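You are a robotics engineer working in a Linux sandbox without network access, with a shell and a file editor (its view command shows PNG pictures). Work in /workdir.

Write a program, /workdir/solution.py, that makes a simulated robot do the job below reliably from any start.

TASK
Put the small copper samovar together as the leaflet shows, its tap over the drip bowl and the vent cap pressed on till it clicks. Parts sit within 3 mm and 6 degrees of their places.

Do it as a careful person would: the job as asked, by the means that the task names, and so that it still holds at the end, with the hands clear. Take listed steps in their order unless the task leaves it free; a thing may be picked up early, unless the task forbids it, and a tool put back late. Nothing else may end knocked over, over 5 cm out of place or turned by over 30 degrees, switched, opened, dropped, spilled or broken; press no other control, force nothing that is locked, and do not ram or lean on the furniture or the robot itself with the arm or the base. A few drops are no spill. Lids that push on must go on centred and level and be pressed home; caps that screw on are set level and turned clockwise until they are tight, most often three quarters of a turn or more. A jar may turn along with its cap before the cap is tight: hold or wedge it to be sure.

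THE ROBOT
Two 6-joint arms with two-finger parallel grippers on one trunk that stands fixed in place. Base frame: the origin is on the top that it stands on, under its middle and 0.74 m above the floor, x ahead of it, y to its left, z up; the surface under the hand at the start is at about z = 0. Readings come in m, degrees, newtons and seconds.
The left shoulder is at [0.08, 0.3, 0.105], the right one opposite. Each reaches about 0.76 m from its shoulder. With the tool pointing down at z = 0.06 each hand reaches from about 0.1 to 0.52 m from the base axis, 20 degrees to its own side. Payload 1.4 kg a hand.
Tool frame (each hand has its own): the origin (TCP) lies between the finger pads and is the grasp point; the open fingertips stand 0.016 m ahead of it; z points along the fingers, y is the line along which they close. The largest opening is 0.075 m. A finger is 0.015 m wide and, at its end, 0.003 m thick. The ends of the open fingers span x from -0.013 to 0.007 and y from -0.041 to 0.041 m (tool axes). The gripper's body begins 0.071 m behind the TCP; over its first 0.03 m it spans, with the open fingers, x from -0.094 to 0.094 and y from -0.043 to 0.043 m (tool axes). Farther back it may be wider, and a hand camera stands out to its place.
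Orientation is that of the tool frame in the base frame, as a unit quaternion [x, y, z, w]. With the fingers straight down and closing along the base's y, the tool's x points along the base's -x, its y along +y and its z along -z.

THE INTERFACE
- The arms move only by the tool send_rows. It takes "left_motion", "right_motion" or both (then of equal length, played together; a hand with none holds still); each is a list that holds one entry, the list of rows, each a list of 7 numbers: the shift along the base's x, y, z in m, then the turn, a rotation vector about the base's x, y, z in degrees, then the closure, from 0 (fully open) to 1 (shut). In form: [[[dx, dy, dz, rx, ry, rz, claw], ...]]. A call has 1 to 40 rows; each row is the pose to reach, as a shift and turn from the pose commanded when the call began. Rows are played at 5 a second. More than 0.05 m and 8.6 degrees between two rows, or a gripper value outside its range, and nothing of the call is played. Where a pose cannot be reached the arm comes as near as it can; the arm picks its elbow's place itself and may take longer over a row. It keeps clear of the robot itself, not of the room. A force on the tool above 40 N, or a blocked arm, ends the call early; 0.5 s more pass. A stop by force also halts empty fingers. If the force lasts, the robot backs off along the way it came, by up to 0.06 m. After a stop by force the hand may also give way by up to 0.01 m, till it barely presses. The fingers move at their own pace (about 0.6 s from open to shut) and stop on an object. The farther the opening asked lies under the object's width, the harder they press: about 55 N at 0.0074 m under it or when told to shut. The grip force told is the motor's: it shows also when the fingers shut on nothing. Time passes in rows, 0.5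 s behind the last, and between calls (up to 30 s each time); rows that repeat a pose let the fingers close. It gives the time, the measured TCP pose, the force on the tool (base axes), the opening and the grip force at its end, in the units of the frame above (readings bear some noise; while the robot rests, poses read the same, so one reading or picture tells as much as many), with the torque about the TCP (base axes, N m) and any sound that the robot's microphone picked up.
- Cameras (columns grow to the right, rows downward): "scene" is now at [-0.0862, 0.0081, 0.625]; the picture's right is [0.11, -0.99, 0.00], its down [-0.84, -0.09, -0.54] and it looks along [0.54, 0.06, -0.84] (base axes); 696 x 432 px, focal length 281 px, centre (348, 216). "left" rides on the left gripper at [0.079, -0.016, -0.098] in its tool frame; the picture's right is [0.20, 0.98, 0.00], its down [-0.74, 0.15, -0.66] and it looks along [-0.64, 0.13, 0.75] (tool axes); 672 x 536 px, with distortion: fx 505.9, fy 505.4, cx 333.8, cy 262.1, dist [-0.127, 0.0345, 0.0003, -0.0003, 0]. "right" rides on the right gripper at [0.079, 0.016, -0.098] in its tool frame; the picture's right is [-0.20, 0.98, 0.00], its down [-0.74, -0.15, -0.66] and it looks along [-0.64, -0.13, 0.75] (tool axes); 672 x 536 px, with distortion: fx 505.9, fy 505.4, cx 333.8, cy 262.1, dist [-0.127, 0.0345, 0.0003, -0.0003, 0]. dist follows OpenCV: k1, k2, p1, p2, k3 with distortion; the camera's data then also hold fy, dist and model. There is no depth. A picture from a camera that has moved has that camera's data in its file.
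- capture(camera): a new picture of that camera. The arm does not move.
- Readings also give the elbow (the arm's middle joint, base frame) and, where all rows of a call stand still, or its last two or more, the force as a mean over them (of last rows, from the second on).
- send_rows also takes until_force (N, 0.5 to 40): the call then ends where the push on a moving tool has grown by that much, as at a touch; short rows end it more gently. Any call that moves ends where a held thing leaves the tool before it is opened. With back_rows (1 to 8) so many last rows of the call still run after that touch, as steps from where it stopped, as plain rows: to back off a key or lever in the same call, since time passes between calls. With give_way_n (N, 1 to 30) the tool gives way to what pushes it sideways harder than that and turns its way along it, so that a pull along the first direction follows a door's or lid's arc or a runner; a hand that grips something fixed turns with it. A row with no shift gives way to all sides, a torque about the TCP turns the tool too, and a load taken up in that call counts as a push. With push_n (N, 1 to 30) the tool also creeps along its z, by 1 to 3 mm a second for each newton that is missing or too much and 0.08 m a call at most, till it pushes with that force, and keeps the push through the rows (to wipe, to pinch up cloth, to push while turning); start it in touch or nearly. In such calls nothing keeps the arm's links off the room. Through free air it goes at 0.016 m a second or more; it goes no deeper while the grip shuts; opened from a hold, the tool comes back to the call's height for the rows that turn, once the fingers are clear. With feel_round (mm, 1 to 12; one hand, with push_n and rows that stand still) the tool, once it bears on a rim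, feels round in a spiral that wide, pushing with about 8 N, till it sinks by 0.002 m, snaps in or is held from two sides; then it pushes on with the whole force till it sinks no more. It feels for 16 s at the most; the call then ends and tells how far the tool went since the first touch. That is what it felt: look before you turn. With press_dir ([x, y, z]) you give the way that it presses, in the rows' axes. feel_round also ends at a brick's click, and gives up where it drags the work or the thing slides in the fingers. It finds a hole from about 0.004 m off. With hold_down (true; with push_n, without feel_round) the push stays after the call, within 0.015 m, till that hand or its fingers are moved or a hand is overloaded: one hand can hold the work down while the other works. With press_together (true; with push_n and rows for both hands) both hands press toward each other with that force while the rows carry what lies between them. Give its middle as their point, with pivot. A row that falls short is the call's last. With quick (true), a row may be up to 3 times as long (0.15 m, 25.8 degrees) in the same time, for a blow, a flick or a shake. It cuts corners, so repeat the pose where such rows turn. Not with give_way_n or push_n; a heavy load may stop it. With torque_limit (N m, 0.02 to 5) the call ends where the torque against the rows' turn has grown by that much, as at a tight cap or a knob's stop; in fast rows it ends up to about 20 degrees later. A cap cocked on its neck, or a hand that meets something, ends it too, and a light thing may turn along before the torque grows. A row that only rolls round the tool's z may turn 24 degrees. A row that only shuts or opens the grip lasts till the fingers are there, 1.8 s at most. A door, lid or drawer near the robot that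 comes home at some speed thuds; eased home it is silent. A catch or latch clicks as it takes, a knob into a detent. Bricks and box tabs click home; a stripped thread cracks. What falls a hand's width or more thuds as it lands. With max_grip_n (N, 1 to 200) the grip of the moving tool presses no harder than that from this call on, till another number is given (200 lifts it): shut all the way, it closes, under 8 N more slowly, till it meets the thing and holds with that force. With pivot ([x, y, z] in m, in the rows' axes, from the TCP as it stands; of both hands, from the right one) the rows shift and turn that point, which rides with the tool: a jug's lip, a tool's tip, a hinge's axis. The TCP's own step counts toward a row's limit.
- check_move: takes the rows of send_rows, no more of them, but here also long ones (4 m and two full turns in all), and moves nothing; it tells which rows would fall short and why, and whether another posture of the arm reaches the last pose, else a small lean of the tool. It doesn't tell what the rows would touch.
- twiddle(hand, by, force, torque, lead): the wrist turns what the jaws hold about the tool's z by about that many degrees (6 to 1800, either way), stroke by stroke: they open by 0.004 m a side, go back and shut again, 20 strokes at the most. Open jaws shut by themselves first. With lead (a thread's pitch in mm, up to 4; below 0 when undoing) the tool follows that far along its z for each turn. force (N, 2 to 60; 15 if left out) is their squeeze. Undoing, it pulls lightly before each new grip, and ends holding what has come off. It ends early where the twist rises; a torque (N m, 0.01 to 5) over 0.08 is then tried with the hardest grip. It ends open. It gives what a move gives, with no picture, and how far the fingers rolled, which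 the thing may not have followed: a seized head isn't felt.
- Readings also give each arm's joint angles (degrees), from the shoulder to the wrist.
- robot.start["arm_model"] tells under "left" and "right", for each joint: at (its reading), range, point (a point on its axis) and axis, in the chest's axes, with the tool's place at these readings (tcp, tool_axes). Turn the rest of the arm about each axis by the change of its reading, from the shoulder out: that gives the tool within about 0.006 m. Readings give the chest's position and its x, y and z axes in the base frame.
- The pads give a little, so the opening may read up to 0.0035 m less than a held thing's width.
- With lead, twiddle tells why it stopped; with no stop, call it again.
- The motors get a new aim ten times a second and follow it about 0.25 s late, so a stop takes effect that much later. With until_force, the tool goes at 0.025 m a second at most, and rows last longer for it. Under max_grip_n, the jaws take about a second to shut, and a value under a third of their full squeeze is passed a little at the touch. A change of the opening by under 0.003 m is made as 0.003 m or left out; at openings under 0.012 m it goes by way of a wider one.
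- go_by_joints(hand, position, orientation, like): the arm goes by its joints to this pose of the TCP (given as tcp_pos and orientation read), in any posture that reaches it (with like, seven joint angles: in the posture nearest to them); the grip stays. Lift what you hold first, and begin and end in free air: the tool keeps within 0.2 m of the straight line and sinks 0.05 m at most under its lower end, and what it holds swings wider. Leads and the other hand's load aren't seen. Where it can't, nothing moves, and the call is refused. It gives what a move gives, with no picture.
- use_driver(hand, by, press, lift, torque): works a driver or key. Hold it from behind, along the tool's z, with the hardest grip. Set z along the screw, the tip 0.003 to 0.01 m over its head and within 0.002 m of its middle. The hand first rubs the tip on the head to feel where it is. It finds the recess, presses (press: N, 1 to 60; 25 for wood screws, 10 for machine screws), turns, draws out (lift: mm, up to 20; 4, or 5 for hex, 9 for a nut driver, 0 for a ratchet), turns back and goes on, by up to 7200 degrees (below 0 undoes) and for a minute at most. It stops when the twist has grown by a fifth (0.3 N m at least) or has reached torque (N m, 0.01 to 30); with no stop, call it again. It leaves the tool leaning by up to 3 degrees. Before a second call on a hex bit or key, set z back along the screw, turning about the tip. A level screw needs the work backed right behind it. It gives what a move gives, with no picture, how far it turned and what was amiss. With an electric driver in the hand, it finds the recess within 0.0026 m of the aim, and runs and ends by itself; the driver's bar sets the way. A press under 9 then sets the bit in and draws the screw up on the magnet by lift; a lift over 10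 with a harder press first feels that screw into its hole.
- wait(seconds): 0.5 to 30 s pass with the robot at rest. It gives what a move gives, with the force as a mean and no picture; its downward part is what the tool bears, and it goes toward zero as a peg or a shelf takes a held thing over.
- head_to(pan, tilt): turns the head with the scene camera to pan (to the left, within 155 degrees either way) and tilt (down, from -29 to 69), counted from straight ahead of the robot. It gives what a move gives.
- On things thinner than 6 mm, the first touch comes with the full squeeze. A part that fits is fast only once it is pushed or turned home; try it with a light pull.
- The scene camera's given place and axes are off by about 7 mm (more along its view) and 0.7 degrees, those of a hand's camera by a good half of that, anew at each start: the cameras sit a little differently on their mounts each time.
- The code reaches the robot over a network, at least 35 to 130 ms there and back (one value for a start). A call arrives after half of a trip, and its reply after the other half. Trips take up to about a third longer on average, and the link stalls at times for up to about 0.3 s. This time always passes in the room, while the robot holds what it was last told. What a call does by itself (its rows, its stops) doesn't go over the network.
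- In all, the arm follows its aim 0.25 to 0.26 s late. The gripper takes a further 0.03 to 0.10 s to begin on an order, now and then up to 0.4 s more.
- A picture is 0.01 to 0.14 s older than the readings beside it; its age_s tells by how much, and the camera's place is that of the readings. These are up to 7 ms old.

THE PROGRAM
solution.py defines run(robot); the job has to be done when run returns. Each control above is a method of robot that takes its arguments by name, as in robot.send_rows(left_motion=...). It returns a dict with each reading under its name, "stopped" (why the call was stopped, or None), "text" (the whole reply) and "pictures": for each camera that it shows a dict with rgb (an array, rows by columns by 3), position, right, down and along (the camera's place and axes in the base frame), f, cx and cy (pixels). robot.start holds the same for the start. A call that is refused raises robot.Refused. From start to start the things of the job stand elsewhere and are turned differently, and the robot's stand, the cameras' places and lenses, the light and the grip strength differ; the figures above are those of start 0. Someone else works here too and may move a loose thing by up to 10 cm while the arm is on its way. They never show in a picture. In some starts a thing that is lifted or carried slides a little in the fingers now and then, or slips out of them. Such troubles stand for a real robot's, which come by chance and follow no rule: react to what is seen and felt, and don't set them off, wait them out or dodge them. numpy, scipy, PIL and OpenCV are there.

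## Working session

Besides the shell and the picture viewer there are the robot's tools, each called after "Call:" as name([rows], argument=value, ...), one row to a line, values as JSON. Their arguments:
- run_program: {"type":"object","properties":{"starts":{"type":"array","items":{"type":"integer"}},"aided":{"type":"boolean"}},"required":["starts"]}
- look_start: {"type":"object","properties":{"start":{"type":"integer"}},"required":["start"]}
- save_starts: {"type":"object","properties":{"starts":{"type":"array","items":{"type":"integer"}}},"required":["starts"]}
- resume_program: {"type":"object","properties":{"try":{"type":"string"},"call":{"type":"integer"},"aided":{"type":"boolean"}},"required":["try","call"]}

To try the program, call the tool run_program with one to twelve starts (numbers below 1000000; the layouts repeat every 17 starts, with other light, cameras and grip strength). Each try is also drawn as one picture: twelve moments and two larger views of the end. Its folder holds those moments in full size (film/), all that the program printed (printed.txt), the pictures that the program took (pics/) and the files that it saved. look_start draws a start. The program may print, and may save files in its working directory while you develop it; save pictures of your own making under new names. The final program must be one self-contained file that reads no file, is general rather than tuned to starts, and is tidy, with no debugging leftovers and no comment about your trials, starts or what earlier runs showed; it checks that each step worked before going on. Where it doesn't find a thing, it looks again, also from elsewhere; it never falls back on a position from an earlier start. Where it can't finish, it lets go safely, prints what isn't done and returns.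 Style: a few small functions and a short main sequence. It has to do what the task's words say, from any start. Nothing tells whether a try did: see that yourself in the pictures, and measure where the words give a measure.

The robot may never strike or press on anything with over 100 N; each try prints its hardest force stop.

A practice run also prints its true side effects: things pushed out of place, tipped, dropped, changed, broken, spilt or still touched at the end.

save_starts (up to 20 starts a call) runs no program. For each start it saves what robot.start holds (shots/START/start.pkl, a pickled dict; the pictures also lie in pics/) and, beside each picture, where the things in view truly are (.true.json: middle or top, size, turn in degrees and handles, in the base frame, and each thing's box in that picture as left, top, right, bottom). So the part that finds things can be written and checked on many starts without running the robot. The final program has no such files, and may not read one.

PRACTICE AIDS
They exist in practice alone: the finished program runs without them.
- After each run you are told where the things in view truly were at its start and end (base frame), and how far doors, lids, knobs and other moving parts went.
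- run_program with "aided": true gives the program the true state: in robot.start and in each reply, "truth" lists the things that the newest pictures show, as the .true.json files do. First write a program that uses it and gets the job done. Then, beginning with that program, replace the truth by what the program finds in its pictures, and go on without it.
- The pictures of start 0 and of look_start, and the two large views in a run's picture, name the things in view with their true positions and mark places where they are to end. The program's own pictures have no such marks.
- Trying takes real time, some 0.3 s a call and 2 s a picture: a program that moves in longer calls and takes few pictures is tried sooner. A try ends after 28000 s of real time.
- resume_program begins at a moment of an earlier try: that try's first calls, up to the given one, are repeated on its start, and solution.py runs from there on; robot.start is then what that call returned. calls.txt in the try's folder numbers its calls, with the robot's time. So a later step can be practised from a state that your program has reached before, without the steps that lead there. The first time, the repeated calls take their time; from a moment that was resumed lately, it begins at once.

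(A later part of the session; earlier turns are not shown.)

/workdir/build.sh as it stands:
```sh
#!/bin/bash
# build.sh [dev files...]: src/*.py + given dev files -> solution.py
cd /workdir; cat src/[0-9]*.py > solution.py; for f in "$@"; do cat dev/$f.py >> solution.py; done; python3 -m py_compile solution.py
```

```bash
cd /workdir && cat src/5_belief.py src/6_plan.py
```

```text
# ---------------------------------------------------------------- knowing where things are

class Belief:
    """A Kalman filter over the cameras' errors and the parts' poses."""
    FOUND, HELD, GONE = .4, .33, .25

    def __init__(self, eyes, parts):
        self.eyes, self.parts = eyes, parts
        self.cov = block_diag(*[member.doubt for member in eyes + parts])
        first = 0
        for member in eyes + parts:
            member.slot = slice(first, first + len(member.doubt))
            first = member.slot.stop

    def select(self, member):
        return np.eye(len(self.cov))[member.slot]

    def sway(self, thing):
        """How the pose of a tool or a part twists with the state."""
        if isinstance(thing, Arm):
            return rates(thing.tool, thing.error) @ self.select(thing)
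        return self.select(thing) + (adjoint(inv(thing.T)) @ self.sway(thing.base) if thing.base else 0)

    def loosen(self, part, cov):
        self.cov[part.slot, part.slot] += cov

    def jostle(self, part, degrees):
        """All that the part sits on may have given a little."""
        for other in part.under:
            self.loosen(other, other.stray(.1, degrees, 0, 0) if other.parent else other.stray(.5, .2, 0, 0))

    def turn_doubt(self, part):
        return self.cov[part.slot, part.slot][5, 5] ** .5

    def forget(self, part, T, cov, base=None):
        part.T, part.base, self.cov[part.slot], self.cov[:, part.slot] = T, base, 0, 0
        self.loosen(part, cov)

    def restate(self, part, T, H):
        F = np.eye(len(self.cov))
        F[part.slot] = H
        part.T, self.cov = T, F @ self.cov @ F.T

    def spot(self, eye, part, seen, cov):
        """The part lies loose at seen in the camera's frame, give or take cov."""
        H = adjoint(inv(seen)) @ rates(eye.camera, eye.error) @ self.select(eye)
        self.restate(part, eye.camera(eye.error) @ seen, H)
        self.loosen(part, cov)
        part.base = None

    def rebase(self, part, base):
        T = inv(base.where()) @ part.where() if base else part.where()
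        self.restate(part, T, self.sway(part) - (adjoint(inv(T)) @ self.sway(base) if base else 0))
        part.base = base

    def correct(self, H, before, after, miss):
        """Takes in that H times the state, with covariance before, came out at miss with covariance after."""
        gain = self.cov @ H.T @ inv(before)
        self.cov -= gain @ (before - after) @ gain.T
        self.cov = (self.cov + self.cov.T) / 2
        step = gain @ miss
        for eye in self.eyes:
            eye.error += step[eye.slot]
        for part in self.parts:
            if part.T is not None:
                part.T = part.T @ nudge(step[part.slot])

    def assume(self, part, points, axis, level, mm):
        """Those points of the part lie at that level along an axis of its base, unless the pictures deny it."""
        across = part.T[axis, :3] + 0 * points
        H, miss = np.c_[across, np.cross(points, across)] @ self.select(part), level - apply(part.T, points)[:, axis]
        S = H @ self.cov @ H.T + np.eye(len(points)) * (mm * MM) ** 2
        if fits := miss @ inv(S) @ miss < 25:
            self.correct(H, S, 0 * S, miss)
        return fits

    def wander(self, arm):
        """The drift is lost, little by little, as the posture changes."""
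        kept = np.exp(-norm(arm.q - arm.q_seen) / (40 * DEG))
        drift = slice(arm.slot.start + 6, arm.slot.start + 12)
        arm.q_seen = arm.q
        arm.error[6:12] *= kept
        self.cov[drift] *= kept
        self.cov[:, drift] *= kept
        self.cov[drift, drift] += (1 - kept ** 2) * arm.DRIFT

    def expect(self, eye, part):
        """The part's pose in the camera's frame, how that twists with the state, and its covariance."""
        guess = inv(eye.camera(eye.error)) @ part.where()
        H = self.sway(part) - adjoint(inv(guess)) @ rates(eye.camera, eye.error) @ self.select(eye)
        depth = np.r_[apply(guess, part.middle)[0] @ guess[:3, :3], 0, 0, 0] * .1 * MM / part.radius
        about = adjoint(pose(part.middle))
        blur = np.outer(depth, depth) + about @ spread(.12, .15 * MM / part.radius / DEG) @ about.T
        return guess, H, H @ self.cov @ H.T + blur

    def screens(self, eye, part):
        """What may hide the part from that camera."""
        back = inv(eye.camera(eye.error))
        screens = [(finger_solids(arm.opening) + [box((-95, 28), (-90, 90), (-72, -90))], back @ arm.tool())
                   for arm in {eye, part.base} if isinstance(arm, Arm)]
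        ray = apply(back @ part.where(), part.middle)[0]
        for other in self.parts:
            if other is not part and other.known:
                at = back @ other.where()
                middle = apply(at, other.middle)[0]
                nearest = ray * np.clip(middle @ ray / (ray @ ray), 0, 1)
                if norm(middle - nearest) < 1.3 * (other.radius + part.radius):
                    screens.append((other.solids, at))
        return screens

    def see(self, eye, part, strays=(), turns=np.eye(4)[None]):
        """Fits the part to the eye's last picture.

        Only if it fits clearly better that way, it is taken to have turned by one of the turns, and the strays
        (pairs of a part and a covariance) to have moved. For a part that the fingers feel, a fainter outline will do.
        """
        def stray():
            return sum(H[:, other.slot] @ cov @ H[:, other.slot].T for other, cov in strays)

        screens, (guess, H, S) = self.screens(eye, part), self.expect(eye, part)
        enough = self.HELD if part.held else self.FOUND
        fit = eye.view.locate(part.solids, part.middle, guess, S, screens, tries=2)
        if strays:
            far = eye.view.locate(part.solids, part.middle, guess, S + stray(), screens, turns)
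            if far.score > max(fit.score + .03, enough) and far.merit > fit.merit + 6 + 30 * tilt_of(far.turn):
                fit = far
                self.restate(part, part.T @ fit.turn, adjoint(inv(fit.turn)) @ self.select(part))
                for other, cov in strays:
                    self.loosen(other, cov)
                guess, H, S = self.expect(eye, part)
        if fit.score > enough:
            self.correct(H, S, inv(fit.told + inv(S)), twist(inv(guess) @ fit.T))
            part.missed = False
            if strays and part.folds == 1:
                self.see_turn(eye, part, screens)
        elif fit.score < self.GONE and eye.view.share(part.solids, guess, screens) > .7:
            part.missed = True
        return fit.score > enough

    def see_turn(self, eye, part, screens):
        """A turn about its axis shows only in a part's handles and knobs, so these are tried by themselves."""
        other, margin = eye.view.facing(part.solids, self.expect(eye, part)[0], screens, np.arange(-24, 25, 2) * DEG)
        if margin > 8 and abs(yaw_of(other)) > 3 * DEG:
            self.restate(part, part.T @ other, adjoint(inv(other)) @ self.select(part))
            self.loosen(part, part.stray(0, 2, 0, 0))

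    def see_fingers(self, arm):
        """The fingers show where the camera sits on the hand."""
        at = shift(z=-20 * MM)
        solids = [Block(apply(inv(at), block.corners) / MM) for block in finger_solids(arm.opening)]
        guess = inv(arm.mount @ nudge(arm.error[12:18])) @ at
        H = -adjoint(inv(guess)) @ self.select(arm)[12:18]
        S = H @ self.cov @ H.T + spread(.25, .3)
        fit = arm.view.locate(solids, np.zeros(3), guess, S, tries=8)
        if fit.score > self.FOUND:
            self.correct(H, S, inv(fit.told + inv(S)), twist(inv(guess) @ fit.T))


# ---------------------------------------------------------------- choosing grips and ways

BACK, SHARES = 65 * MM, (1, .5)
REGRIP = 6.

# Indices: the share of the full way in and out that there is room for, the hand, the part's grip and its heading.
Choice = namedtuple('Choice', 'share hand grip heading')


class Planner:
    """Rates postures against everything that stands about."""

    def __init__(self, arms, parts):
        self.arms, self.parts, self.tray = arms, parts, None
        self.furniture = furniture()
        self.fixed = np.vstack([cloud(TRUNK, 8 * MM)] + [apply(arm.base, cloud(PEDESTAL, 8 * MM)) for arm in arms])

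    def floor(self, points):
        """The height of the tray or the table there."""
        return TRAY_FLOOR * (abs((points[..., :2] - self.tray[:2, 3]) @ self.tray[:2, :2]) < (.16, .305)).all(-1)

    def obstacles(self, without=None, later=False, mover=None, berth=.03):
        """All that stands about; if later, also the parts that will have been put on before the one left out.

        For a moving arm, the other one counts too, with a berth round it.
        """
        points = [self.fixed, apply(self.tray, self.furniture)]
        gone = [p for p in self.parts if p is without or p.held or not p.known]
        points += [apply(p.where(), p.cloud) for p in self.parts if (p.parent if p.fast else p) not in gone]
        if later:
            points += [apply(p.home(), p.cloud) for p in self.parts[:self.parts.index(without)] if not p.seated]
        for arm in self.arms:
            if mover and arm is not mover:
                centres, radii, _ = arm.balls(arm.q, arm.opening)
                ways = unit(np.array([*product((-1., 0., 1.), repeat=3)]))
                points += [centres + np.outer(radii + berth, way) for way in ways]
                points += [apply(arm.load.where(), arm.load.cloud)] if arm.load not in (None, without) else []
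        return cKDTree(np.vstack(points), balanced_tree=False)

    def room(self, arm, q, gap, tree, load=None):
        """How far the arm, and what it carries, keeps from everything in these postures, up to 30 mm."""
        centres, radii, room = arm.balls(q, gap)
        if load:
            centres = np.concatenate([centres, apply(arm.tool(q=q) @ load.T, load.sparse)], -2)
            radii = np.r_[radii, np.zeros(len(load.sparse))]
        room = np.minimum(room, (centres[..., 2] - self.floor(centres) - radii).min(-1))
        for group in (radii < .015, radii >= .015):
            near = tree.query(centres[..., group, :], eps=.1, distance_upper_bound=.03 + radii[group].max())[0]
            room = np.minimum(room, (near - radii[group]).min(-1))
        return np.minimum(room, .03)

    def rate(self, arm, stations, gap, tree):
        """The cost of passing through each row of tool poses; infinite where one is out of reach or blocked."""
        q = arm.joints(stations)
        slack = np.minimum(q - LOW, HIGH - q).min((-1, -2))
        cost, reached = np.full(slack.shape, np.inf), (slack > 2 * DEG) & (np.ptp(q[..., 5], axis=-1) < 1)
        if reached.any():
            q = q[reached]
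            room = self.room(arm, q, np.broadcast_to(gap, cost.shape)[reached, None], tree)
            sight = apply(stations[reached, 0], np.linspace((0, 0, 10 * MM), arm.mount[:3, 3], 20)[3:14])
            blind = tree.query(sight, distance_upper_bound=6 * MM)[0].min(-1) < 1
            price = (4 * MM / np.maximum(room, 1e-4)).mean(-1) + 5 * DEG / slack[reached] + 3 * blind
            price += q[:, 0, 4] ** 2 + .2 * q[:, 0, 5] ** 2
            cost[reached] = np.where(room.min(-1) > 1.2 * MM, price, np.inf)
        return cost

    @staticmethod
    def rise(part, T, share=1):
        """How far the part goes straight up from T before it may travel."""
        near_home = norm((T - part.home())[:2, 3]) < 15 * MM
        return max(part.entry + 20 * MM if near_home else 0, share * (60 * MM - T[2, 3]), 25 * MM)

    def rate_grips(self, arm, tools, rise, gap, tree, back=BACK):
        """The cost of coming along the fingers to these tool poses and lifting from there, or the reverse."""
        tools = tools[..., None, :, :]
        stations = [tools @ shift(z=-back * np.array([0, .25, .6, 1])), shift(z=rise * np.array([.4, 1])) @ tools]
        return self.rate(arm, np.concatenate(stations, -3), gap, tree)

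    def rate_pose(self, part, T, tree, gaps, share=1):
        """The cost of each hand and grip for the part at T."""
        rise = self.rise(part, T, share)
        return np.array([self.rate_grips(arm, T @ part.grips, rise, gaps, tree, share * BACK) for arm in self.arms])

    @staticmethod
    def own_fit(part):
        """What each grip costs for the part's own shape."""
        centres, radii = hand_balls(part.gaps[:, None], 0)
        way = part.grips[..., None, :, :] @ shift(z=-BACK * np.array([0, .15, .3, .6]))
        room = (cKDTree(part.cloud).query(apply(way, centres), distance_upper_bound=.05)[0] - radii).min((-1, -2))
        cost = 2 * MM / np.clip(room, 2 * MM, 1) + part.awkward[:, None] + 2 * (part.widths > part.widths[6])
        return np.where((room > .3 * MM) & (part.widths > 0), cost, np.inf)

    def spots(self, part, tree):
        """Free places to put the part down, spread over the middle of the table, and which turns of it fit there."""
        def room(T, points):
            points = apply(T, np.r_[points, points + [0, 0, .035]])
            return np.minimum(tree.query(points, eps=.1, distance_upper_bound=.04)[0].min(-1), .04)

        grid = np.array([shift(x, y, self.floor(np.r_[x, y]))
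                         for x in np.arange(.16, .51, .02) for y in np.arange(-.44, .45, .02)
                         if abs(y - self.tray[1, 3]) < .45])
        free = room(grid, cloud(part.solids[:1], 12 * MM)) - .02 * norm(grid[:, :2, 3] - (.3, 0), axis=1)
        spots = []
        for T in grid[np.argsort(-free)][:(free > 8 * MM).sum()]:
            if len(spots) < 20 and all(norm(T[:2, 3] - other[:2, 3]) > .07 for other in spots):
                spots.append(T)
        spots = np.reshape(spots, (-1, 1, 4, 4))
        if tilt_of(part.where()) > 45 * DEG:
            spots = np.r_[spots[:10], (spots[:4] @ part.sides[::3]).reshape(-1, 1, 4, 4)]
        steady = (tilt_of(spots) < 1) | (np.arange(len(TURNS)) % (len(TURNS) // part.folds) == 0)
        return spots @ TURNS, steady & (room(spots @ TURNS, part.sparse) > 12 * MM)

    def straight_home(self, part, tree):
        """What it costs to take the part home with each hand and grip."""
        cost = self.rate_pose(part, part.home(), tree, part.widths + LET_GO)
        return np.tile(cost.reshape(2, len(part.grips), part.folds, -1).min(2), part.folds) + self.own_fit(part)

    def by_spots(self, part, tree):
        """What it costs to get the part home by way of spots: for each hand and grip, and from each of the spots."""
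        fit, value, (spots, free) = self.own_fit(part), self.straight_home(part, tree), self.spots(part, tree)
        at = np.array([self.rate_pose(part, T, tree, part.gaps) for T in spots[:, 0]])
        at = np.stack([np.roll(at, -k, -1) for k in range(len(HEADINGS))], 1)
        at[~free] = np.inf
        for _ in range(2):
            rest = (at + value).min((2, 3, 4)) + REGRIP
            roundabout = (at + rest[..., None, None, None]).min((0, 1)) + fit
            value = np.minimum(value, roundabout)
        return roundabout, spots, np.where(free, np.minimum(rest, 1e3), np.inf)

    def rate_pick(self, part, later=False):
        """The cost of each Choice for the part where it is."""
        tree = self.obstacles(part, later=later)
        return np.array([self.rate_pose(part, part.T, tree, part.gaps, share) + 4 * (share < 1) for share in SHARES])

    def in_the_way(self, part, due):
        """Whether the part lies loose on the samovar, or will be much harder to take once a wide part is on."""
        if part.seated or norm((part.T - part.home())[:3, 3]) < 15 * MM:
            return not part.seated
        if due.radius < .08:
            return False
        now, later = ((self.rate_pick(part, later) + self.own_fit(part)).min() for later in (False, True))
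        return later > now + 2

    def choose_grip(self, part, keep=None):
        """How to take the part; the Choice to keep is favoured."""
        now, later = self.rate_pick(part) + part.failed, self.obstacles(part, later=True)
        if keep:
            now[keep] -= 1
        total = now + (self.straight_home(part, later) if self.is_due(part) else np.inf)
        if total.min() > REGRIP + 3:
            total = np.minimum(total, now + self.by_spots(part, later)[0])
        if np.isinf(total.min()):
            raise Trouble(f'no grip reaches the {part.name}')
        return Choice(*np.unravel_index(total.argmin(), total.shape))

    def is_due(self, part):
        return all(other.done for other in self.parts[:self.parts.index(part)])

    def choose_push(self, part):
        """The hand, and its pose from the part's home, with which the ends of the shut fingers rest on the part."""
        heading, pitch = (grid.ravel() for grid in np.meshgrid(np.arange(-45, 46, 5) * DEG, np.arange(10, 41, 5) * DEG))
        pushes = shift(MM, 0, 2 * part.middle[2]) @ turn(Z, heading) @ turn(Y, np.pi - pitch) @ pose(-TIP)
        stations = (part.home() @ pushes)[:, None] @ shift(z=-BACK * np.array([0, .3, .6, 1]))
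        cost = np.array([self.rate(arm, stations, 0., self.obstacles(part)) for arm in self.arms])
        cost += (heading ** 2 + pitch ** 2) / (20 * DEG) ** 2
        if np.isinf(cost.min()):
            raise Trouble(f'no hand can press on the {part.name}')
        hand, push = np.unravel_index(cost.argmin(), cost.shape)
        return self.arms[hand], pushes[push]

    def choose_place(self, part, anywhere):
        """Where to take the held part: home, as a turn from its seat, or else to a spot."""
        arm, tree, home = part.base, self.obstacles(part, later=True), part.home()
        gap = arm.span + LET_GO
        cost = self.rate_grips(arm, home @ part.turns @ inv(part.T), self.rise(part, home), gap, tree)
        if self.is_due(part) and np.isfinite(cost.min()) and not anywhere:
            return part.turns[cost.argmin()], None
        _, spots, rest = self.by_spots(part, tree)
        cost = self.rate_grips(arm, shift(z=4 * MM) @ spots @ inv(part.T), 51 * MM, gap, tree) + rest
        if np.isinf(cost.min()):
            raise Trouble(f'there is no place to put the {part.name} down')
        return None, spots[np.unravel_index(cost.argmin(), cost.shape)]

    def route(self, arm, goal):
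        """Postures that lead the arm to the goal posture through free air."""
        tree, rng = self.obstacles(mover=arm), np.random.default_rng(0)
        gap, ends = max(arm.gap, arm.opening), np.array([arm.q, goal])
        tight = self.room(arm, ends, gap, tree, arm.load)

        def free(q):
            along = norm(arm.tool(q=q)[:, None, :3, 3] - arm.tool(q=ends)[:, :3, 3], axis=-1)
            need = np.minimum((np.minimum(.7 * tight, tight - MM) + .2 * along).min(1), 25 * MM)
            return self.room(arm, q, gap, tree, arm.load) > need

        raised = np.vstack([np.linspace(*ends, 3) + np.array([0, -1, .3, 0, 0, 0]) * k * DEG for k in (6, 14, 28)])
        for count in (0, 30, 120):
            extra = ends[0] + rng.random((count, 1)) * (ends[1] - ends[0])
            extra = np.r_[raised, extra + rng.normal(0, (.3, .4, .4, .4, .15, .2), (count, 6))]
            extra = np.clip(extra, LOW + .05, HIGH - .05)
            nodes = np.r_[ends, extra[free(extra)]]
            length = norm((nodes[:, None] - nodes) * (2, 2, 1.5, 1, 1, .7), axis=-1) + .1
            for _ in range(count + 30):
                total, before = dijkstra(length, indices=1, return_predecessors=True)
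                if np.isinf(total[0]):
                    break
                path = [0]
                while path[-1] != 1:
                    path.append(before[path[-1]])
                blocked = [(a, b) for a, b in zip(path, path[1:])
                           if not free(np.linspace(nodes[a], nodes[b], int(length[a, b] / .04) + 2)).all()]
                if not blocked:
                    return nodes[path[1:]]
                for a, b in blocked:
                    length[a, b] = length[b, a] = np.inf
        raise Trouble(f'the {arm.name} arm finds no free way')
```

```bash
cd /workdir && cat src/7_eyes.py src/8_job.py src/9_main.py
```

```text
# ---------------------------------------------------------------- moving about and looking

ASIDE, RAISED = np.array([(80, 8, 70, 75, 0, 0), (10, -35, 85, 75, 0, 0)]) * DEG


class Watch:
    """Moves the arms through free air and keeps track of the parts."""

    def __init__(self, robot):
        self.robot, self.head, self.arms = robot, Head(robot), [Arm(robot, 'left'), Arm(robot, 'right')]
        self.parts, self.chance = samovar(), np.random.default_rng(0)
        self.foot = self.parts[0]
        self.belief, self.planner = Belief([self.head, *self.arms], self.parts), Planner(self.arms, self.parts)

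    @staticmethod
    def parking(arm, posture=ASIDE):
        return posture * (-arm.side, 1, 1, 1, 1, 1)

    def go(self, arm, q):
        arm.withdraw()
        if abs(arm.q - q).max() > 3 * DEG:
            arm.swing(*self.planner.route(arm, q))

    def park(self, but=None, posture=ASIDE):
        for arm in self.arms:
            if arm is not but and not arm.load:
                self.go(arm, self.parking(arm, posture))

    def travel(self, arm, q):
        self.park(but=arm)
        self.go(arm, q)

    def make_out(self, eye, part):
        """Finds how a part lies of which only the place is roughly known."""
        (guess, _, S), screens = self.belief.expect(eye, part), self.belief.screens(eye, part)
        if part.folds > 1:
            fit, lying = (eye.view.locate(part.solids, part.middle, guess, S, screens, turns, tries=8)
                          for turns in (part.rests, part.sides))
            fit, other, margin = lying if lying.merit > fit.merit + 2 else fit, shift(), np.inf
        else:
            fit = eye.view.locate(part.solids[:1], part.middle, guess, S, screens, tries=6)
            other, margin = eye.view.facing(part.solids, fit.T, screens) if fit.score > .45 else (None, 0)
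        part.flat = False
        part.sure = (fit.score > .45 and margin > 4 and eye.view.share(part.solids, fit.T, screens) > .7
                     and Survey(eye, self.planner.tray).tinted(part, fit.T) > .25)
        if part.sure:
            self.belief.spot(eye, part, fit.T @ other, part.stray(5, 5, 5, 4))
        return part.sure

    def see(self, eye, part, keen):
        """Fits a part to the last picture; if keen, also where it may have slid, been pushed or tipped."""
        if part.held:
            pads = inv(part.T) @ shift(z=8 * MM)
            slide = adjoint(pads) @ spread(np.r_[3, .3, 3], np.r_[1, 4, 1]) @ adjoint(pads).T + part.stray(0, 3, 0, 0)
            turns = pads @ turn(Y, np.array([0, 7, -7, 15, -15, 25, -25]) * DEG) @ inv(pads)
            return self.belief.see(eye, part, [(part, slide)], turns)
        if not part.sure and not self.make_out(eye, part):
            return False
        if not part.flat:
            seen = self.belief.see(eye, part, [(part, part.stray(4, 6, 4, 5))] * keen, part.leans)
        elif part.seated:
            strays = [(p, p.stray(0, 3, 0, 0) if p.parent else p.stray(3, 1.5, 0, 0)) for p in (part, *part.under)]
            seen = self.belief.see(eye, part, strays * keen)
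        else:
            seen = self.belief.see(eye, part, [(part, part.stray(6, 8, 0, 0))] * keen)
        if seen and not part.flat and not part.base:
            floor = self.planner.floor(part.T[:, 3])
            if tilt_of(part.T) < 4 * DEG:
                part.flat = self.belief.assume(part, .1 * ring(0, 1), Z, floor, .8)
            elif tilt_of(part.T) > 60 * DEG:
                self.belief.assume(part, part.middle[None], Z, floor + part.lying, .5)
        return seen

    @staticmethod
    def in_view(arm, part):
        points = apply(inv(arm.camera(arm.error)) @ part.where(), part.sparse)
        return (arm.view.shows(points) & (points[:, 2] < .45)).mean()

    def in_sight(self, arm, part):
        """Whether enough of the part should show in the hand's last picture."""
        return arm.view.share(part.solids, self.belief.expect(arm, part)[0], self.belief.screens(arm, part)) > .6

    def look(self, arm, *keen):
        """Takes a picture and fits the parts that it shows, the best known first. Gives those that were found."""
        arm.picture()
        self.belief.wander(arm)
        shown = [part for part in self.parts if part.known
                 and (part in keen or part is arm.load or self.in_view(arm, part) > (.5 if part.sure else .9))]
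        shown.sort(key=lambda part: np.trace(self.belief.expect(arm, part)[2][:3, :3]) / part.radius)
        return [part for part in shown if self.see(arm, part, part in keen)]

    def viewpoints(self, arm, target, radius, count):
        """Postures from which the hand's camera sees a ball: a near one, then others as unlike as can be.

        Close views from above are taken if there are enough of them.
        """
        tree, screens = self.planner.obstacles(mover=arm), self.planner.obstacles(mover=arm, berth=0)
        draws = self.chance.uniform((-1, 0, -1.4, .19, .1), (1, 1.2, 1.4, .37, .4), (3600, 5))
        swing, pitch, roll, far, aside = draws.T
        way, close, far = target - arm.base[:3, 3], (far < .28) & (pitch < .8), far + .6 * radius
        R = turn(Z, np.arctan2(way[1], way[0]) + swing) @ turn(Y, np.pi - pitch) @ turn(Z, roll)
        aimed = arm.mount @ shift(0, -np.minimum(aside * far, .48 * far - .7 * radius), far)
        tools = pose(target) @ R @ pose(-aimed[:, :3, 3])
        ray = unit((tools @ arm.mount)[:, None, :3, 3] - target)
        clear = screens.query(target + ray * np.linspace(radius + .02, .18, 14)[:, None], distance_upper_bound=.007)
        q = arm.joints(tools)
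        good = (np.minimum(q - LOW, HIGH - q).min(1) > 6 * DEG) & (tools[:, 2, 3] > .1) & np.isinf(clear[0]).all(1)
        good[good] = self.planner.room(arm, q[good], WIDEST + .04, tree) >= .03
        q = q[good & close if (good & close).sum() >= 15 else good]
        chosen = list(norm(q - arm.q, axis=1).argsort()[:min(count, 1)])
        while len(chosen) < min(count, len(q)):
            chosen.append(norm(q[:, None] - q[chosen], axis=-1).min(1).argmax())
        return q[chosen]

    def visit(self, target, radius, count):
        """Takes each free hand, the nearer first, to that many viewpoints."""
        for arm in sorted(self.arms, key=lambda arm: norm(arm.tool()[:3, 3] - target)):
            if not arm.load:
                self.park(but=arm)
                for q in self.viewpoints(arm, target, radius, count):
                    self.go(arm, q)
                    yield arm

    def inspect(self, part, *also):
        """Looks at the part from one side after another until it is seen. Gives all that are then seen."""
        for arm in self.visit(*part.bounds(), 2):
            if part in (seen := self.look(arm, part, *also)):
                return seen
        return []

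    def guess(self, eye, parts):
        """Gives each of the parts, the largest first, the likeliest place in the last picture that is still free."""
        survey, greys = Survey(eye, self.planner.tray), ('pale', 'dark', 'blue')
        survey.cover(self.planner.fixed, 18 * MM, greys)
        for arm in self.arms:
            survey.cover(apply(arm.frames(arm.q)[0], np.linspace((0, 0, 0), (0, 0, .26), 9)), .07, greys)
            if eye is self.head:
                survey.cover(*arm.balls(arm.q, arm.opening)[:2], greys)
        for part in self.parts:
            if part.known and part not in parts:
                survey.cover(apply(part.where(), part.cloud), 4 * MM)
        for part in sorted(reversed(parts), key=lambda part: -round(part.radius, 3)):
            self.lose(part)
            places = []
            for score, at in survey.blobs(part, 5):
                if all(norm((at - decoy)[:2]) > 15 * MM for decoy in part.decoys):
                    T = survey.back @ shift(*at[:2], self.planner.floor(at))
                    if part.radius > .02:
                        cov = part.stray(part.mark[1] / MM / 5 + 1, 0, 3, .7) + spread(0, .01)
                        fit = eye.view.locate(part.solids[:1], part.middle, T, cov, tries=2)
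                        score, T = score + 3 * fit.score, fit.T
                    places.append((score, T))
            if places:
                T = max(places, key=lambda place: place[0])[1]
                other = eye.view.facing(part.solids, T, [])[0] if part.folds == 1 else shift()
                self.belief.forget(part, upright(inv(survey.back) @ T @ other), part.stray(8, 3, 3, 2))
                survey.cover(apply(part.T, part.cloud), 6 * MM)

    def search(self, posture=ASIDE):
        """Looks over the table with the scene camera. The parts that are known show how that camera sits."""
        self.park(posture=posture)
        self.head.picture()
        for part in self.parts:
            if part.sure and not part.held and part.radius > .02:
                pushed = [(self.foot, self.foot.stray(30, 8, 0, 0))] if part.seated and part.radius > .05 else []
                self.belief.see(self.head, part, pushed)
        if not any(part.seated for part in self.parts[1:]) and not any(arm.load for arm in self.arms):
            self.planner.tray = Survey(self.head).tray
        self.guess(self.head, [part for part in self.parts if not part.sure])

    def sweep(self, part):
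        """Looks for the part over one place after another with the hands' cameras."""
        for x, y in product((.15, .5, .33), self.planner.tray[1, 3] + np.arange(-2, 3) * .2):
            if arm := next(self.visit(np.array([x, y, 0]), .07, 1), None):
                self.look(arm)
                yield self.guess(arm, [part])

    def find(self, part):
        """Takes one likely place after another, until a hand's camera sees the part there."""
        part.decoys = []
        if part.known and part.lying:
            self.belief.forget(part, pose(part.bounds()[0] - part.middle), part.stray(4, 3, 3, 2))
            part.sure = False
        for _ in chain([None], map(self.search, (ASIDE, RAISED, RAISED, ASIDE)), self.sweep(part)):
            if part.T is not None:
                if self.inspect(part):
                    return
                part.decoys += [part.where()[:3, 3]] * (not part.sure)
                self.lose(part)
        raise Trouble(f'the {part.name} is nowhere to be seen')

    def lose(self, part):
        self.belief.forget(part, None, part.doubt)
        part.sure = part.missed = part.flat = False

    def keep_track(self):
        """Finds the loose parts that a picture did not show where they should be, so that no arm runs into them."""
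        for part in self.parts[1:]:
            if part.missed and not part.base and not any(arm.load for arm in self.arms):
                with suppress(Trouble):
                    self.find(part)

    def get_ready(self):
        """Finds the parts; looks at the foot from several sides show how each arm lies off its readings."""
        for arm in self.arms:
            arm.swing(np.array([0, -18, 92, 76, 0, 0]) * DEG, self.parking(arm))
            arm.picture()
            self.belief.see_fingers(arm)
        self.robot.head_to(pan=0, tilt=58)
        self.search()
        if self.foot.T is None or not self.see(self.head, self.foot, True):
            self.find(self.foot)
        for arm in self.arms:
            for q in self.viewpoints(arm, *self.foot.bounds(), 5):
                with suppress(Trouble):
                    self.travel(arm, q)
                    self.look(arm, self.foot)
        self.search()
        for part in self.parts:
            if not part.sure:
                with suppress(Trouble):
                    self.find(part)
        self.search()


# ---------------------------------------------------------------- taking and putting

def apart(A, B):
    """How far two poses are apart, with a radian counted as 0.1 m."""
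    return norm(twist(inv(A) @ B) * np.r_[1, 1, 1, .1, .1, .1])


class Job(Watch):
    def approach(self, part):
        """Brings a hand before the part, looking again until the part is where the grip was planned for."""
        choice = self.planner.choose_grip(part)
        for _ in range(4):
            arm, grip, share = self.arms[choice.hand], part.grips[choice.grip, choice.heading], SHARES[choice.share]
            before = grip @ shift(z=-share * BACK)
            arm.withdraw()
            arm.gap, arm.span = part.gaps[choice.heading], part.widths[choice.heading]
            self.travel(arm, arm.joints(part.where() @ before))
            if part not in self.look(arm, part):
                self.find(part)
            planned, choice = choice, self.planner.choose_grip(part, keep=choice)
            if choice != planned:
                part.failed[planned[1:]] += 2
            elif apart(arm.tool(), part.where() @ before) < .02:
                part.failed[choice.hand, :, (choice.heading + np.arange(-1, 2)) % len(HEADINGS)] += 1.5
                return arm, grip, share
        raise Trouble(f'the {part.name} does not stay where it was seen')

    def pick(self, part):
        arm, grip, share = self.approach(part)
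        arm.way_out, planned = arm.tool(), part.where()
        arm.steer(part.where() @ grip @ shift(z=-28 * MM))
        if part not in self.look(arm, part) and self.in_sight(arm, part) or apart(planned, part.where()) > .012:
            raise Trouble(f'the {part.name} is not where it was')
        arm.steer(part.where() @ grip @ shift(z=-8 * MM), step=.01)
        for _ in range(3):
            miss = (part.where() @ grip - arm.tool())[:3, 3]
            if norm(miss) > .9 * MM:
                arm.move(miss, step=.01)
        arm.grip(0)
        if not arm.holds():
            raise Trouble(f'the fingers missed the {part.name}')
        arm.way_out = shift(z=self.planner.rise(part, part.where(), share)) @ arm.tool()
        self.take(arm, part)
        arm.withdraw()
        self.check_held(part)
        part.failed[:] = 0

    def take(self, arm, part):
        """The pads draw the part's axis to their middle."""
        self.belief.rebase(part, arm)
        arm.load, part.flat = part, False
        pads = adjoint(inv(part.T) @ shift(z=8 * MM))
        self.belief.loosen(part, pads @ spread(np.r_[.7, 2, .7], np.r_[2, 1.5, 1]) @ pads.T + part.stray(0, 2, 0, 0))
        z = apply(inv(part.T), np.array([0, 0, 8 * MM]))[0, 2]
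        self.belief.assume(part, np.array([[0, 0, z], [0, 0, z + .02]] + [[0, .02, z]] * int(arm.span < .01)), Y, 0, .2)

    def check_held(self, part, *under):
        """Looks how the part lies in the fingers, and over what. What that hand can't see, the other one looks at."""
        seen = self.look(part.base, part, *under)
        if not {part, *under} <= set(seen):
            seen += self.inspect(part, *under)
            self.park()
        if part not in seen:
            raise Trouble(f'the {part.name} does not show in the fingers')
        if under and not any(other.seated for other in seen):
            part.base.withdraw()
            self.search()
            raise Trouble('the samovar is not where it was')

    @staticmethod
    def hover(arm, miss):
        """Moves the hand until miss gives nothing sideways and little downward."""
        for _ in range(5):
            if norm(miss()[:2]) > .5 * MM or miss()[2] < -2 * MM:
                arm.move(miss() * [1, 1, miss()[2] < 0], step=.01)

    def line_up(self, part, goal, entry, *under):
        """Brings the held part down to just over the place that goal gives."""
        arm, held = part.base, part.T
        self.look(arm, part, *under)
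        if apart(held, part.T) > .008:
            raise Trouble(f'the {part.name} has slid in the fingers')
        arm.way_out = arm.tool()
        arm.steer(shift(z=entry + 13 * MM) @ goal() @ inv(part.T), step=.01)
        self.check_held(part, *under)
        arm.steer(shift(z=entry + 7 * MM) @ goal() @ inv(part.T), step=.01)
        self.hover(arm, lambda: (shift(z=entry + 3 * MM) @ goal() - part.where())[:3, 3])

    @staticmethod
    def lower(arm, miss, give=4 * MM):
        """Moves the hand straight down until miss gives nothing, or till it bears on something."""
        blocked = 0
        while blocked < give and (before := miss())[2] < -.3 * MM:
            step = np.clip(-before[2], 2 * MM, 5 * MM)
            arm.move(np.r_[.6 * before[:2], -step], step=.003)
            blocked = max(0, blocked + step + before[2] - miss()[2])

    def let_go(self, arm, home):
        """Opens the fingers and draws them back. A part let go at home is seated, until a picture tells otherwise."""
        part, arm.load = arm.load, None
        self.belief.rebase(part, part.parent if home else None)
        if home:
            self.belief.forget(part, pose(part.seat) @ turn(Z, yaw_of(part.T)), part.stray(.6, 4, .3, .3), part.parent)
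            self.belief.jostle(part, .7)
        else:
            self.belief.loosen(part, part.stray(1.5, 2, 2, 2))
        arm.way_out = arm.tool() @ shift(z=-BACK)
        arm.grip(arm.span + LET_GO)
        arm.withdraw()

    def put(self, part, anywhere=False):
        """Takes the held part home, or if this grip can't, to a spot from which another can."""
        arm, (turned, spot) = part.base, self.planner.choose_place(part, anywhere)
        home = spot is None

        def goal():
            """Leaning fingers leave a part a hair ahead, and the play of the stack must not add up."""
            T = part.home() @ turned if home else spot
            inward = np.clip(.6 * (self.foot.T - T)[:3, 3], -.8 * MM, .8 * MM) * (home and not part.seat[:2].any())
            return pose((inward + (T @ inv(part.T))[:3, :3] @ (.3 * MM, 0, -MM)) * (1, 1, 0)) @ T

        self.travel(arm, arm.joints(shift(z=self.planner.rise(part, goal())) @ goal() @ inv(part.T)))
        self.line_up(part, goal, part.entry * home, *[part.parent] * home)
        arm.sounds = ''
        self.lower(arm, lambda: (goal() - part.where())[:3, 3])
        if home and (part.where() - goal())[2, 3] > 3.5 * MM:
            raise Trouble(f'the {part.name} met something on the way in')
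        self.let_go(arm, home)
        if home:
            self.verify(arm, part)
        elif part not in self.look(arm, part):
            self.find(part)

    def press(self, part):
        """Presses on the part with the shut fingers, then looks whether what it sits on has stayed put."""
        arm, push = self.planner.choose_push(part)
        arm.withdraw()
        arm.gap, arm.sounds = 0, ''
        self.travel(arm, arm.joints(part.home() @ push @ shift(z=-BACK)))
        self.look(arm, part, part.parent)
        arm.way_out = arm.tool()
        arm.steer(shift(z=15 * MM) @ part.home() @ push)
        self.look(arm, part, part.parent)
        self.belief.jostle(part, 2.5)
        self.push_down(arm, apply(part.home() @ push, TIP)[0], -part.home()[:3, 0])
        arm.withdraw()
        self.verify(arm, part)
        self.inspect(part.parent)

    def push_down(self, arm, point, inward):
        """Sets the fingers' TIP on the point and pushes ever harder till it snaps; a little inward, so nothing tips."""
        def miss():
            return point - apply(arm.tool(), TIP)[0]

        self.hover(arm, lambda: miss() + (0, 0, 5 * MM))
        aims = [arm.aim]
        self.lower(arm, miss, give=2.5 * MM)
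        while 'snap' not in arm.sounds and len(aims) < 16 and arm.reply[arm.name + '_contact_force'][2] < 32:
            aims.append(arm.aim)
            arm.bear_on(TIP, 2.5 * (.08 * inward - (0, 0, 1)), miss() * (.7, .7, 0))
        arm.play(aims[::-1])

    @staticmethod
    def misfit(part):
        """How far the part is off its place, as a share of what will just do."""
        miss = min((twist(inv(part.home() @ other) @ part.where()) for other in part.turns), key=lambda m: abs(m[5]))
        return max(norm(miss[:3]) / (3 * MM), norm(miss[3:5]) / (4 * DEG),
                   abs(miss[5]) / (5 * DEG) * (part.folds < len(HEADINGS)))

    def verify(self, arm, part):
        """Looks whether the part sits on its place; if not, it counts as loose again."""
        if part.snap and 'snap' in arm.sounds:
            part.seat[2], part.snap, part.fast, part.flat = part.seat[2] - part.snap, 0, True, True
            return self.belief.forget(part, pose(part.seat), part.stray(.2, 0, .2, .2), part.parent)
        seen = part in self.look(arm, part)
        if not seen or self.in_view(arm, part) < .8 or self.misfit(part) > .5:
            seen = self.inspect(part)
        views = self.visit(*part.bounds(), 3)
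        while seen and self.belief.turn_doubt(part) > .8 * DEG and (arm := next(views, None)):
            self.look(arm, part)
        part.flat = bool(seen) and self.misfit(part) < .75
        if not part.flat:
            self.belief.rebase(part, None)
            raise Trouble(f'the {part.name} does not sit on its place')

    def recover(self):
        """Gets the hands out of tight places after a mishap."""
        for arm in self.arms:
            if arm.load and not arm.holds():
                self.lose(arm.load)
                arm.load = None
            if not arm.load and arm.gap == 0 and arm.opening > 3 * MM:
                arm.grip(arm.span + TAKE)
            arm.withdraw()

    def move(self, part, until):
        """Picks and puts the part until the condition holds, trying again after mishaps."""
        for attempt in range(12):
            try:
                self.recover()
                self.keep_track()
                if part.T is None or attempt % 4 == 3:
                    (self.inspect if part.base else self.find)(part)
                if not part.held and until():
                    return
                if part.seated:
                    self.press(part)
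                else:
                    if not part.held:
                        self.pick(part)
                    self.put(part)
            except Trouble as trouble:
                print(f'Trying again: {trouble}.')
        raise Trouble(f'the {part.name} could not be put in its place')

    def put_on(self, part):
        for other in self.parts[:self.parts.index(part):-1]:
            if other.known:
                self.move(other, until=lambda: not self.planner.in_the_way(other, part))
        self.move(part, until=lambda: part.done)

    def look_over(self):
        """Looks at the tank and the teapot with both hands."""
        for arm, part in product(self.arms, (self.parts[3], self.parts[-3])):
            for q in self.viewpoints(arm, *part.bounds(), 1):
                with suppress(Trouble):
                    self.travel(arm, q)
                    self.look(arm, *[p for p in self.parts if p.folds < len(HEADINGS) and self.in_view(arm, p) > .5])

    def audit(self):
        """What has come off its place counts as loose again, with all that sits over it."""
        for i, part in enumerate(self.parts):
            if part.parent and part.seated and not part.fast and self.misfit(part) > .85:
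                print(f'Going back: the {part.name} has come off its place.')
                for other in [part] if part.seat[:2].any() else self.parts[:i - 1:-1]:
                    if other.seated and not other.fast:
                        self.belief.rebase(other, None)
                        other.flat = False

    def undone(self):
        return [part for part in self.parts if not part.done]

    def finish(self):
        """Sets down what is still held, and gets the hands clear."""
        with suppress(Trouble):
            self.recover()
        for arm in self.arms:
            with suppress(Trouble):
                if arm.load:
                    self.put(arm.load, anywhere=True)
            with suppress(Trouble):
                if arm.load:
                    arm.move(np.array([0, 0, -5 * MM]))
                    self.lower(arm, lambda: arm.load.where()[:3, 3] * (0, 0, -1))
                    self.let_go(arm, False)
        with suppress(Trouble):
            self.park()


def run(robot):
    job = Job(robot)
    try:
        job.get_ready()
        for _ in range(3 * len(job.parts)):
            if job.undone():
                job.put_on(job.undone()[0])
                if not job.undone():
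                    job.look_over()
                job.audit()
    except Trouble as trouble:
        print(f'Stopped: {trouble}.')
    job.finish()
    left = ', '.join(part.name for part in job.undone())
    print(f'Not in place: {left}.' if left else 'The samovar is put together.')
```

```bash
cd /workdir && cat dev/tail.py && cat dev/rep.py dev/fin.py dev/pr.py && ./build.sh tail && ls runs 2>/dev/null | tail -3; ls
```

```text
# ================= development only
import pickle, time, traceback
LOG = []
NAMES = dict(zip(['samovar foot', 'iron grate', 'brass drip bowl', 'copper samovar tank', 'brass tap key', 'copper samovar lid', 'brass vent cap', 'brass crown', 'small white teapot', 'steel tea infuser', 'small teapot lid'],
                 ['foot', 'grate', 'drip bowl', 'tank', 'tap key', 'lid', 'vent cap', 'crown', 'teapot', 'infuser', 'teapot lid']))
TRUTH = {}
CALLS = [0]
def true_pose(t):
    T = turn(Z, (t['yaw'] + 90) * DEG)
    T[:3, 3] = np.array(t['centre']) - T[:3, 0] * {'samovar foot': -.040, 'copper samovar tank': -.0255}.get(t['name'], 0)
    T[2, 3] = t['foot_top_z'][0]
    return T
class Spy:
    def __init__(s, robot):
        s.robot, s.start, s.Refused = robot, robot.start, robot.Refused
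        s.keep('start', {}, robot.start)
    def keep(s, name, kw, r):
        for t in r.get('truth') or []: TRUTH[NAMES.get(t['name'], t['name'])] = t
        slim = {k: v for k, v in r.items() if k != 'pictures'}
        slim['pictures'] = {c: {k: (v if k != 'rgb' else cv2.imencode('.png', np.asarray(v))[1]) for k, v in p.items()} for c, p in (r.get('pictures') or {}).items()}
        LOG.append(('call', CALLS[0], name, kw, slim))
    def __getattr__(s, name):
        def call(**kw):
            r = getattr(s.robot, name)(**kw); CALLS[0] += 1
            s.keep(name, kw, r); return r
        return call
def note(tag, **kw): LOG.append(('note', CALLS[0], tag, kw))
def fmt(v, n=1): return '[' + ' '.join('%.*f' % (n, x) for x in np.ravel(v)) + ']'
_locate, _see, _facing = View.locate, Belief.see, View.facing
FITS = []
def locate(self, *a, **k):
    r = _locate(self, *a, **k); FITS.append((r, a[2], a[3])); return r
View.locate = locate
def facing(self, *a):
    r = _facing(self, *a); note('facing', margin=round(float(r[1]), 1), yaw=round(float(yaw_of(r[0]) / DEG))); return r
View.facing = facing
def note_see(self, eye, part, ok, fit, **kw):
    screens = [(n, T) for s, T in self.screens(eye, part) for n in [([p.name for p in self.parts if p.solids is s] + ['hand'])[0]]]
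    note('see', eye=getattr(eye, 'name', 'scene'), part=part.name, ok=ok, fit=tuple(fit), guess=FITS[0][1], S=FITS[0][2], held=part.held, seated=part.seated, where=part.where(), T=part.T,
         camera=eye.camera(eye.error), q=getattr(eye, 'q', None), error=eye.error.copy(), opening=getattr(eye, 'opening', 0), screens=screens, truth=TRUTH.get(part.name),
         mount=getattr(eye, 'mount', None), scores=[(f[0].score, f[0].merit) for f in FITS], **kw)
def see(self, eye, part, *a, **k):
    del FITS[:]; ok = _see(self, eye, part, *a, **k); f, far = FITS[0][0], FITS[-1][0]
    moved = far.score > max(f.score + .03, self.HELD if part.held else self.FOUND) and far.merit > f.merit + 6 + 30 * tilt_of(far.turn)
    note_see(self, eye, part, ok, far if moved else f, moved='MOVED' if moved else '')
    return ok
Belief.see = see
_make_out = Watch.make_out
def make_out(self, eye, part):
    del FITS[:]; ok = _make_out(self, eye, part); note_see(self.belief, eye, part, ok, FITS[0][0], moved='MAKEOUT'); return ok
Watch.make_out = make_out
def trace(cls, name):
    old = getattr(cls, name)
    def new(self, *a, **k):
        note('>' + name, part=getattr(a[0], 'name', None) if a else None, held=a[0].load.name if a and getattr(a[0], 'load', None) else None, args=[x for x in a[1:] if isinstance(x, (bool, np.bool_))])
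        r = old(self, *a, **k)
        note('<' + name, poses={p.name: p.where() for p in self.parts if p.T is not None}, result=r if isinstance(r, (bool, float, np.bool_)) else None)
        return r
    setattr(cls, name, new)
for n in ('pick', 'put', 'line_up', 'push_down', 'let_go', 'take', 'verify', 'press', 'inspect', 'find', 'search', 'look_over'): trace(Job, n)
_print = print
def print(*a):
    note('print', text=' '.join(map(str, a))); _print(CALLS[0], ' '.join(map(str, a))[:110])
_play = Arm.play
def play(self, poses, *a, **k):
    try: _play(self, poses, *a, **k)
    finally: note('play', arm=self.name, aim=self.aim, reading=self.reading, tool=self.tool(), load=self.load and self.load.where(), force=self.reply[self.name + '_contact_force'], opening=self.opening)
Arm.play = play
_run = run
def run(robot):
    t0 = time.process_time()
    try: _run(Spy(robot))
    except Exception: traceback.print_exc(file=__import__('sys').stdout)
    print('calls', CALLS[0], 'cpu %.0f' % (time.process_time() - t0), 'clock', [e[4]['clock'] for e in LOG if e[0] == 'call' and 'clock' in e[4]][-1])
    pickle.dump(LOG, open('log.pkl', 'wb'))
"""rep.py prefix: one or two lines per run"""
from lg import *
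GOOD={'grate':(0,.040),'drip bowl':(-.108,.024),'tank':(-.026,.104),'tap key':(-.083,.094),'lid':(0,.138),'vent cap':(.043,.142),'crown':(0,.166),'teapot':(0,.204),'infuser':(0,.222),'teapot lid':(0,.248)}
for d in sorted(sum([glob.glob('/workdir/runs/%s*'%a) for a in sys.argv[1:]],[])):
    if not glob.glob(d+'/**/log.pkl',recursive=True): print(d,'no log'); continue
    L=load(d); last={}; ev=[]; handled=set(); cur=None; picks={}; heard=[]
    for e in L:
        if e[0]=='note':
            if e[2]=='>pick': cur=e[3]['part']
            if e[2]=='>take': handled.add(cur); picks[cur]=picks.get(cur,0)+1
            if e[2]=='print' and not e[3]['text'].startswith('calls'): ev.append('%d:%s'%(e[1],e[3]['text'].replace('Trying again: the ','')[:60]))
            continue
        if e[4].get('heard'): heard.append('%d:%s(%s)'%(e[1],e[4]['heard'],cur))
        if e[4].get('stopped'): ev.append('%d:STOP %s'%(e[1],e[4]['stopped'][:40]))
        for t in e[4].get('truth') or []:
            n=NAMES.get(t['name'],t['name']); m=norm(np.subtract(t['centre'],last[n]['centre'])) if n in last else 0
            if n not in handled and m>.0025: ev.append('%d:[%s moved %.0f during %s]'%(e[1],n,m/MM,cur))
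            last[n]=t
    bad=[]
    if 'foot' in last:
        F=true_pose(last['foot'])
        for n,(x,z) in GOOD.items():
            if n not in last: continue
            t=last[n]; m=(np.array(t['centre'])-[F[0,3]+x,F[1,3],z])/MM; y=((t['yaw']-last['foot']['yaw'])+90)%180-90 if PARTS[n].folds<24 else 0
            if abs(m).max()>2.1 or abs(y)>2.5 or t['tilt']>2: bad.append('%s%s y%d t%d'%(n,fmt(m,0),y,t['tilt']))
    s=int(d.split('start')[-1]); print(d.split('/')[-1],'L%d'%(s%17),'calls',L[-1][1],'regrips',{k:v for k,v in picks.items() if v>1},*heard,'| OFF' if bad else '',*bad)
    if ev: print('    ',*ev[:14])
"""fin.py prefix: final true offsets from the foot"""
from lg import *
OFF={'foot':-.040,'tank':-.0262}
def axis(n,t): return np.array(t['centre'][:2])-OFF.get(n,0)*np.array([np.cos((t['yaw']+90)*DEG),np.sin((t['yaw']+90)*DEG)])
for d in sorted(sum([glob.glob('/workdir/runs/%s*'%a) for a in sys.argv[1:]],[])):
    if not glob.glob(d+'/**/log.pkl',recursive=True): continue
    L=load(d); last={}
    for e in L:
        if e[0]=='call':
            for t in e[4].get('truth') or []: last[NAMES.get(t['name'],t['name'])]=t
    if not last or last['teapot lid']['centre'][2]<.24: continue
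    F=turn(Z,(last['foot']['yaw']+90)*DEG)[:2,:2]; o=[]
    for n,p in list(PARTS.items())[3:]:
        m=((axis(n,last[n])-axis('foot',last['foot']))@F-p.seat[:2])/MM
        o.append('%s %+.0f,%+.0f'%(n.split()[-1][:4],*m)+(' y%+d'%((last[n]['yaw']-last['foot']['yaw']+90)%180-90) if p.folds<24 else ''))
    print(d.split('/')[-1],'foot y%+d'%(last['foot']['yaw']+90),*o,sep=' | ')
from lg import *
for d in sorted(sum([glob.glob('/workdir/runs/%s*'%a) for a in sys.argv[1:]],[])):
    if not glob.glob(d+'/**/log.pkl',recursive=True): continue
    L=load(d); on=False; rows=[]; cap=None
    for e in L:
        if e[0]=='note' and e[2]=='>press': on=True; rows=[]; top=None; done=False
        if not on: continue
        if e[0]=='call' and e[4].get('heard'): rows.append(e[4]['heard'].upper())
        if e[0]=='call' and e[2]=='capture' and os.environ.get('V'): rows.append('{%s}'%' '.join('%s%d'%(NAMES[t['name']][:4],t['tilt']) for t in e[4].get('truth',[]) if NAMES.get(t['name']) in ('foot','tank','lid','vent cap')))
        if e[0]=='note' and e[2]=='see' and e[3]['part']=='vent cap': top=apply(e[3]['where'],np.array([0,0,.018]))[0]
        if e[0]=='note' and e[2]=='play' and top is not None:
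            t=e[3]['tool']; m=(apply(t,np.array([.004,0,.013]))[0]-top)/MM
            if m[2]<5 and not done: rows.append('%.1f/%.0f'%(-m[2],e[3]['force'][2])+(fmt(m[:2],0) if os.environ.get('V') else '')); last=t
            if 'SNAP' in rows: done=True
        if e[0]=='note' and e[2]=='>verify': on=False; print(d.split('/')[-1],e[1],'pitch %.0f head %.0f'%(180-tilt_of(last)/DEG,np.arctan2(last[1,2],last[0,2])/DEG),*rows)
037_start1003
038_start1003
039_start1003
__pycache__
build.sh
dev
pics
runs
shots
show_true.py
solution.py
src
start0
```

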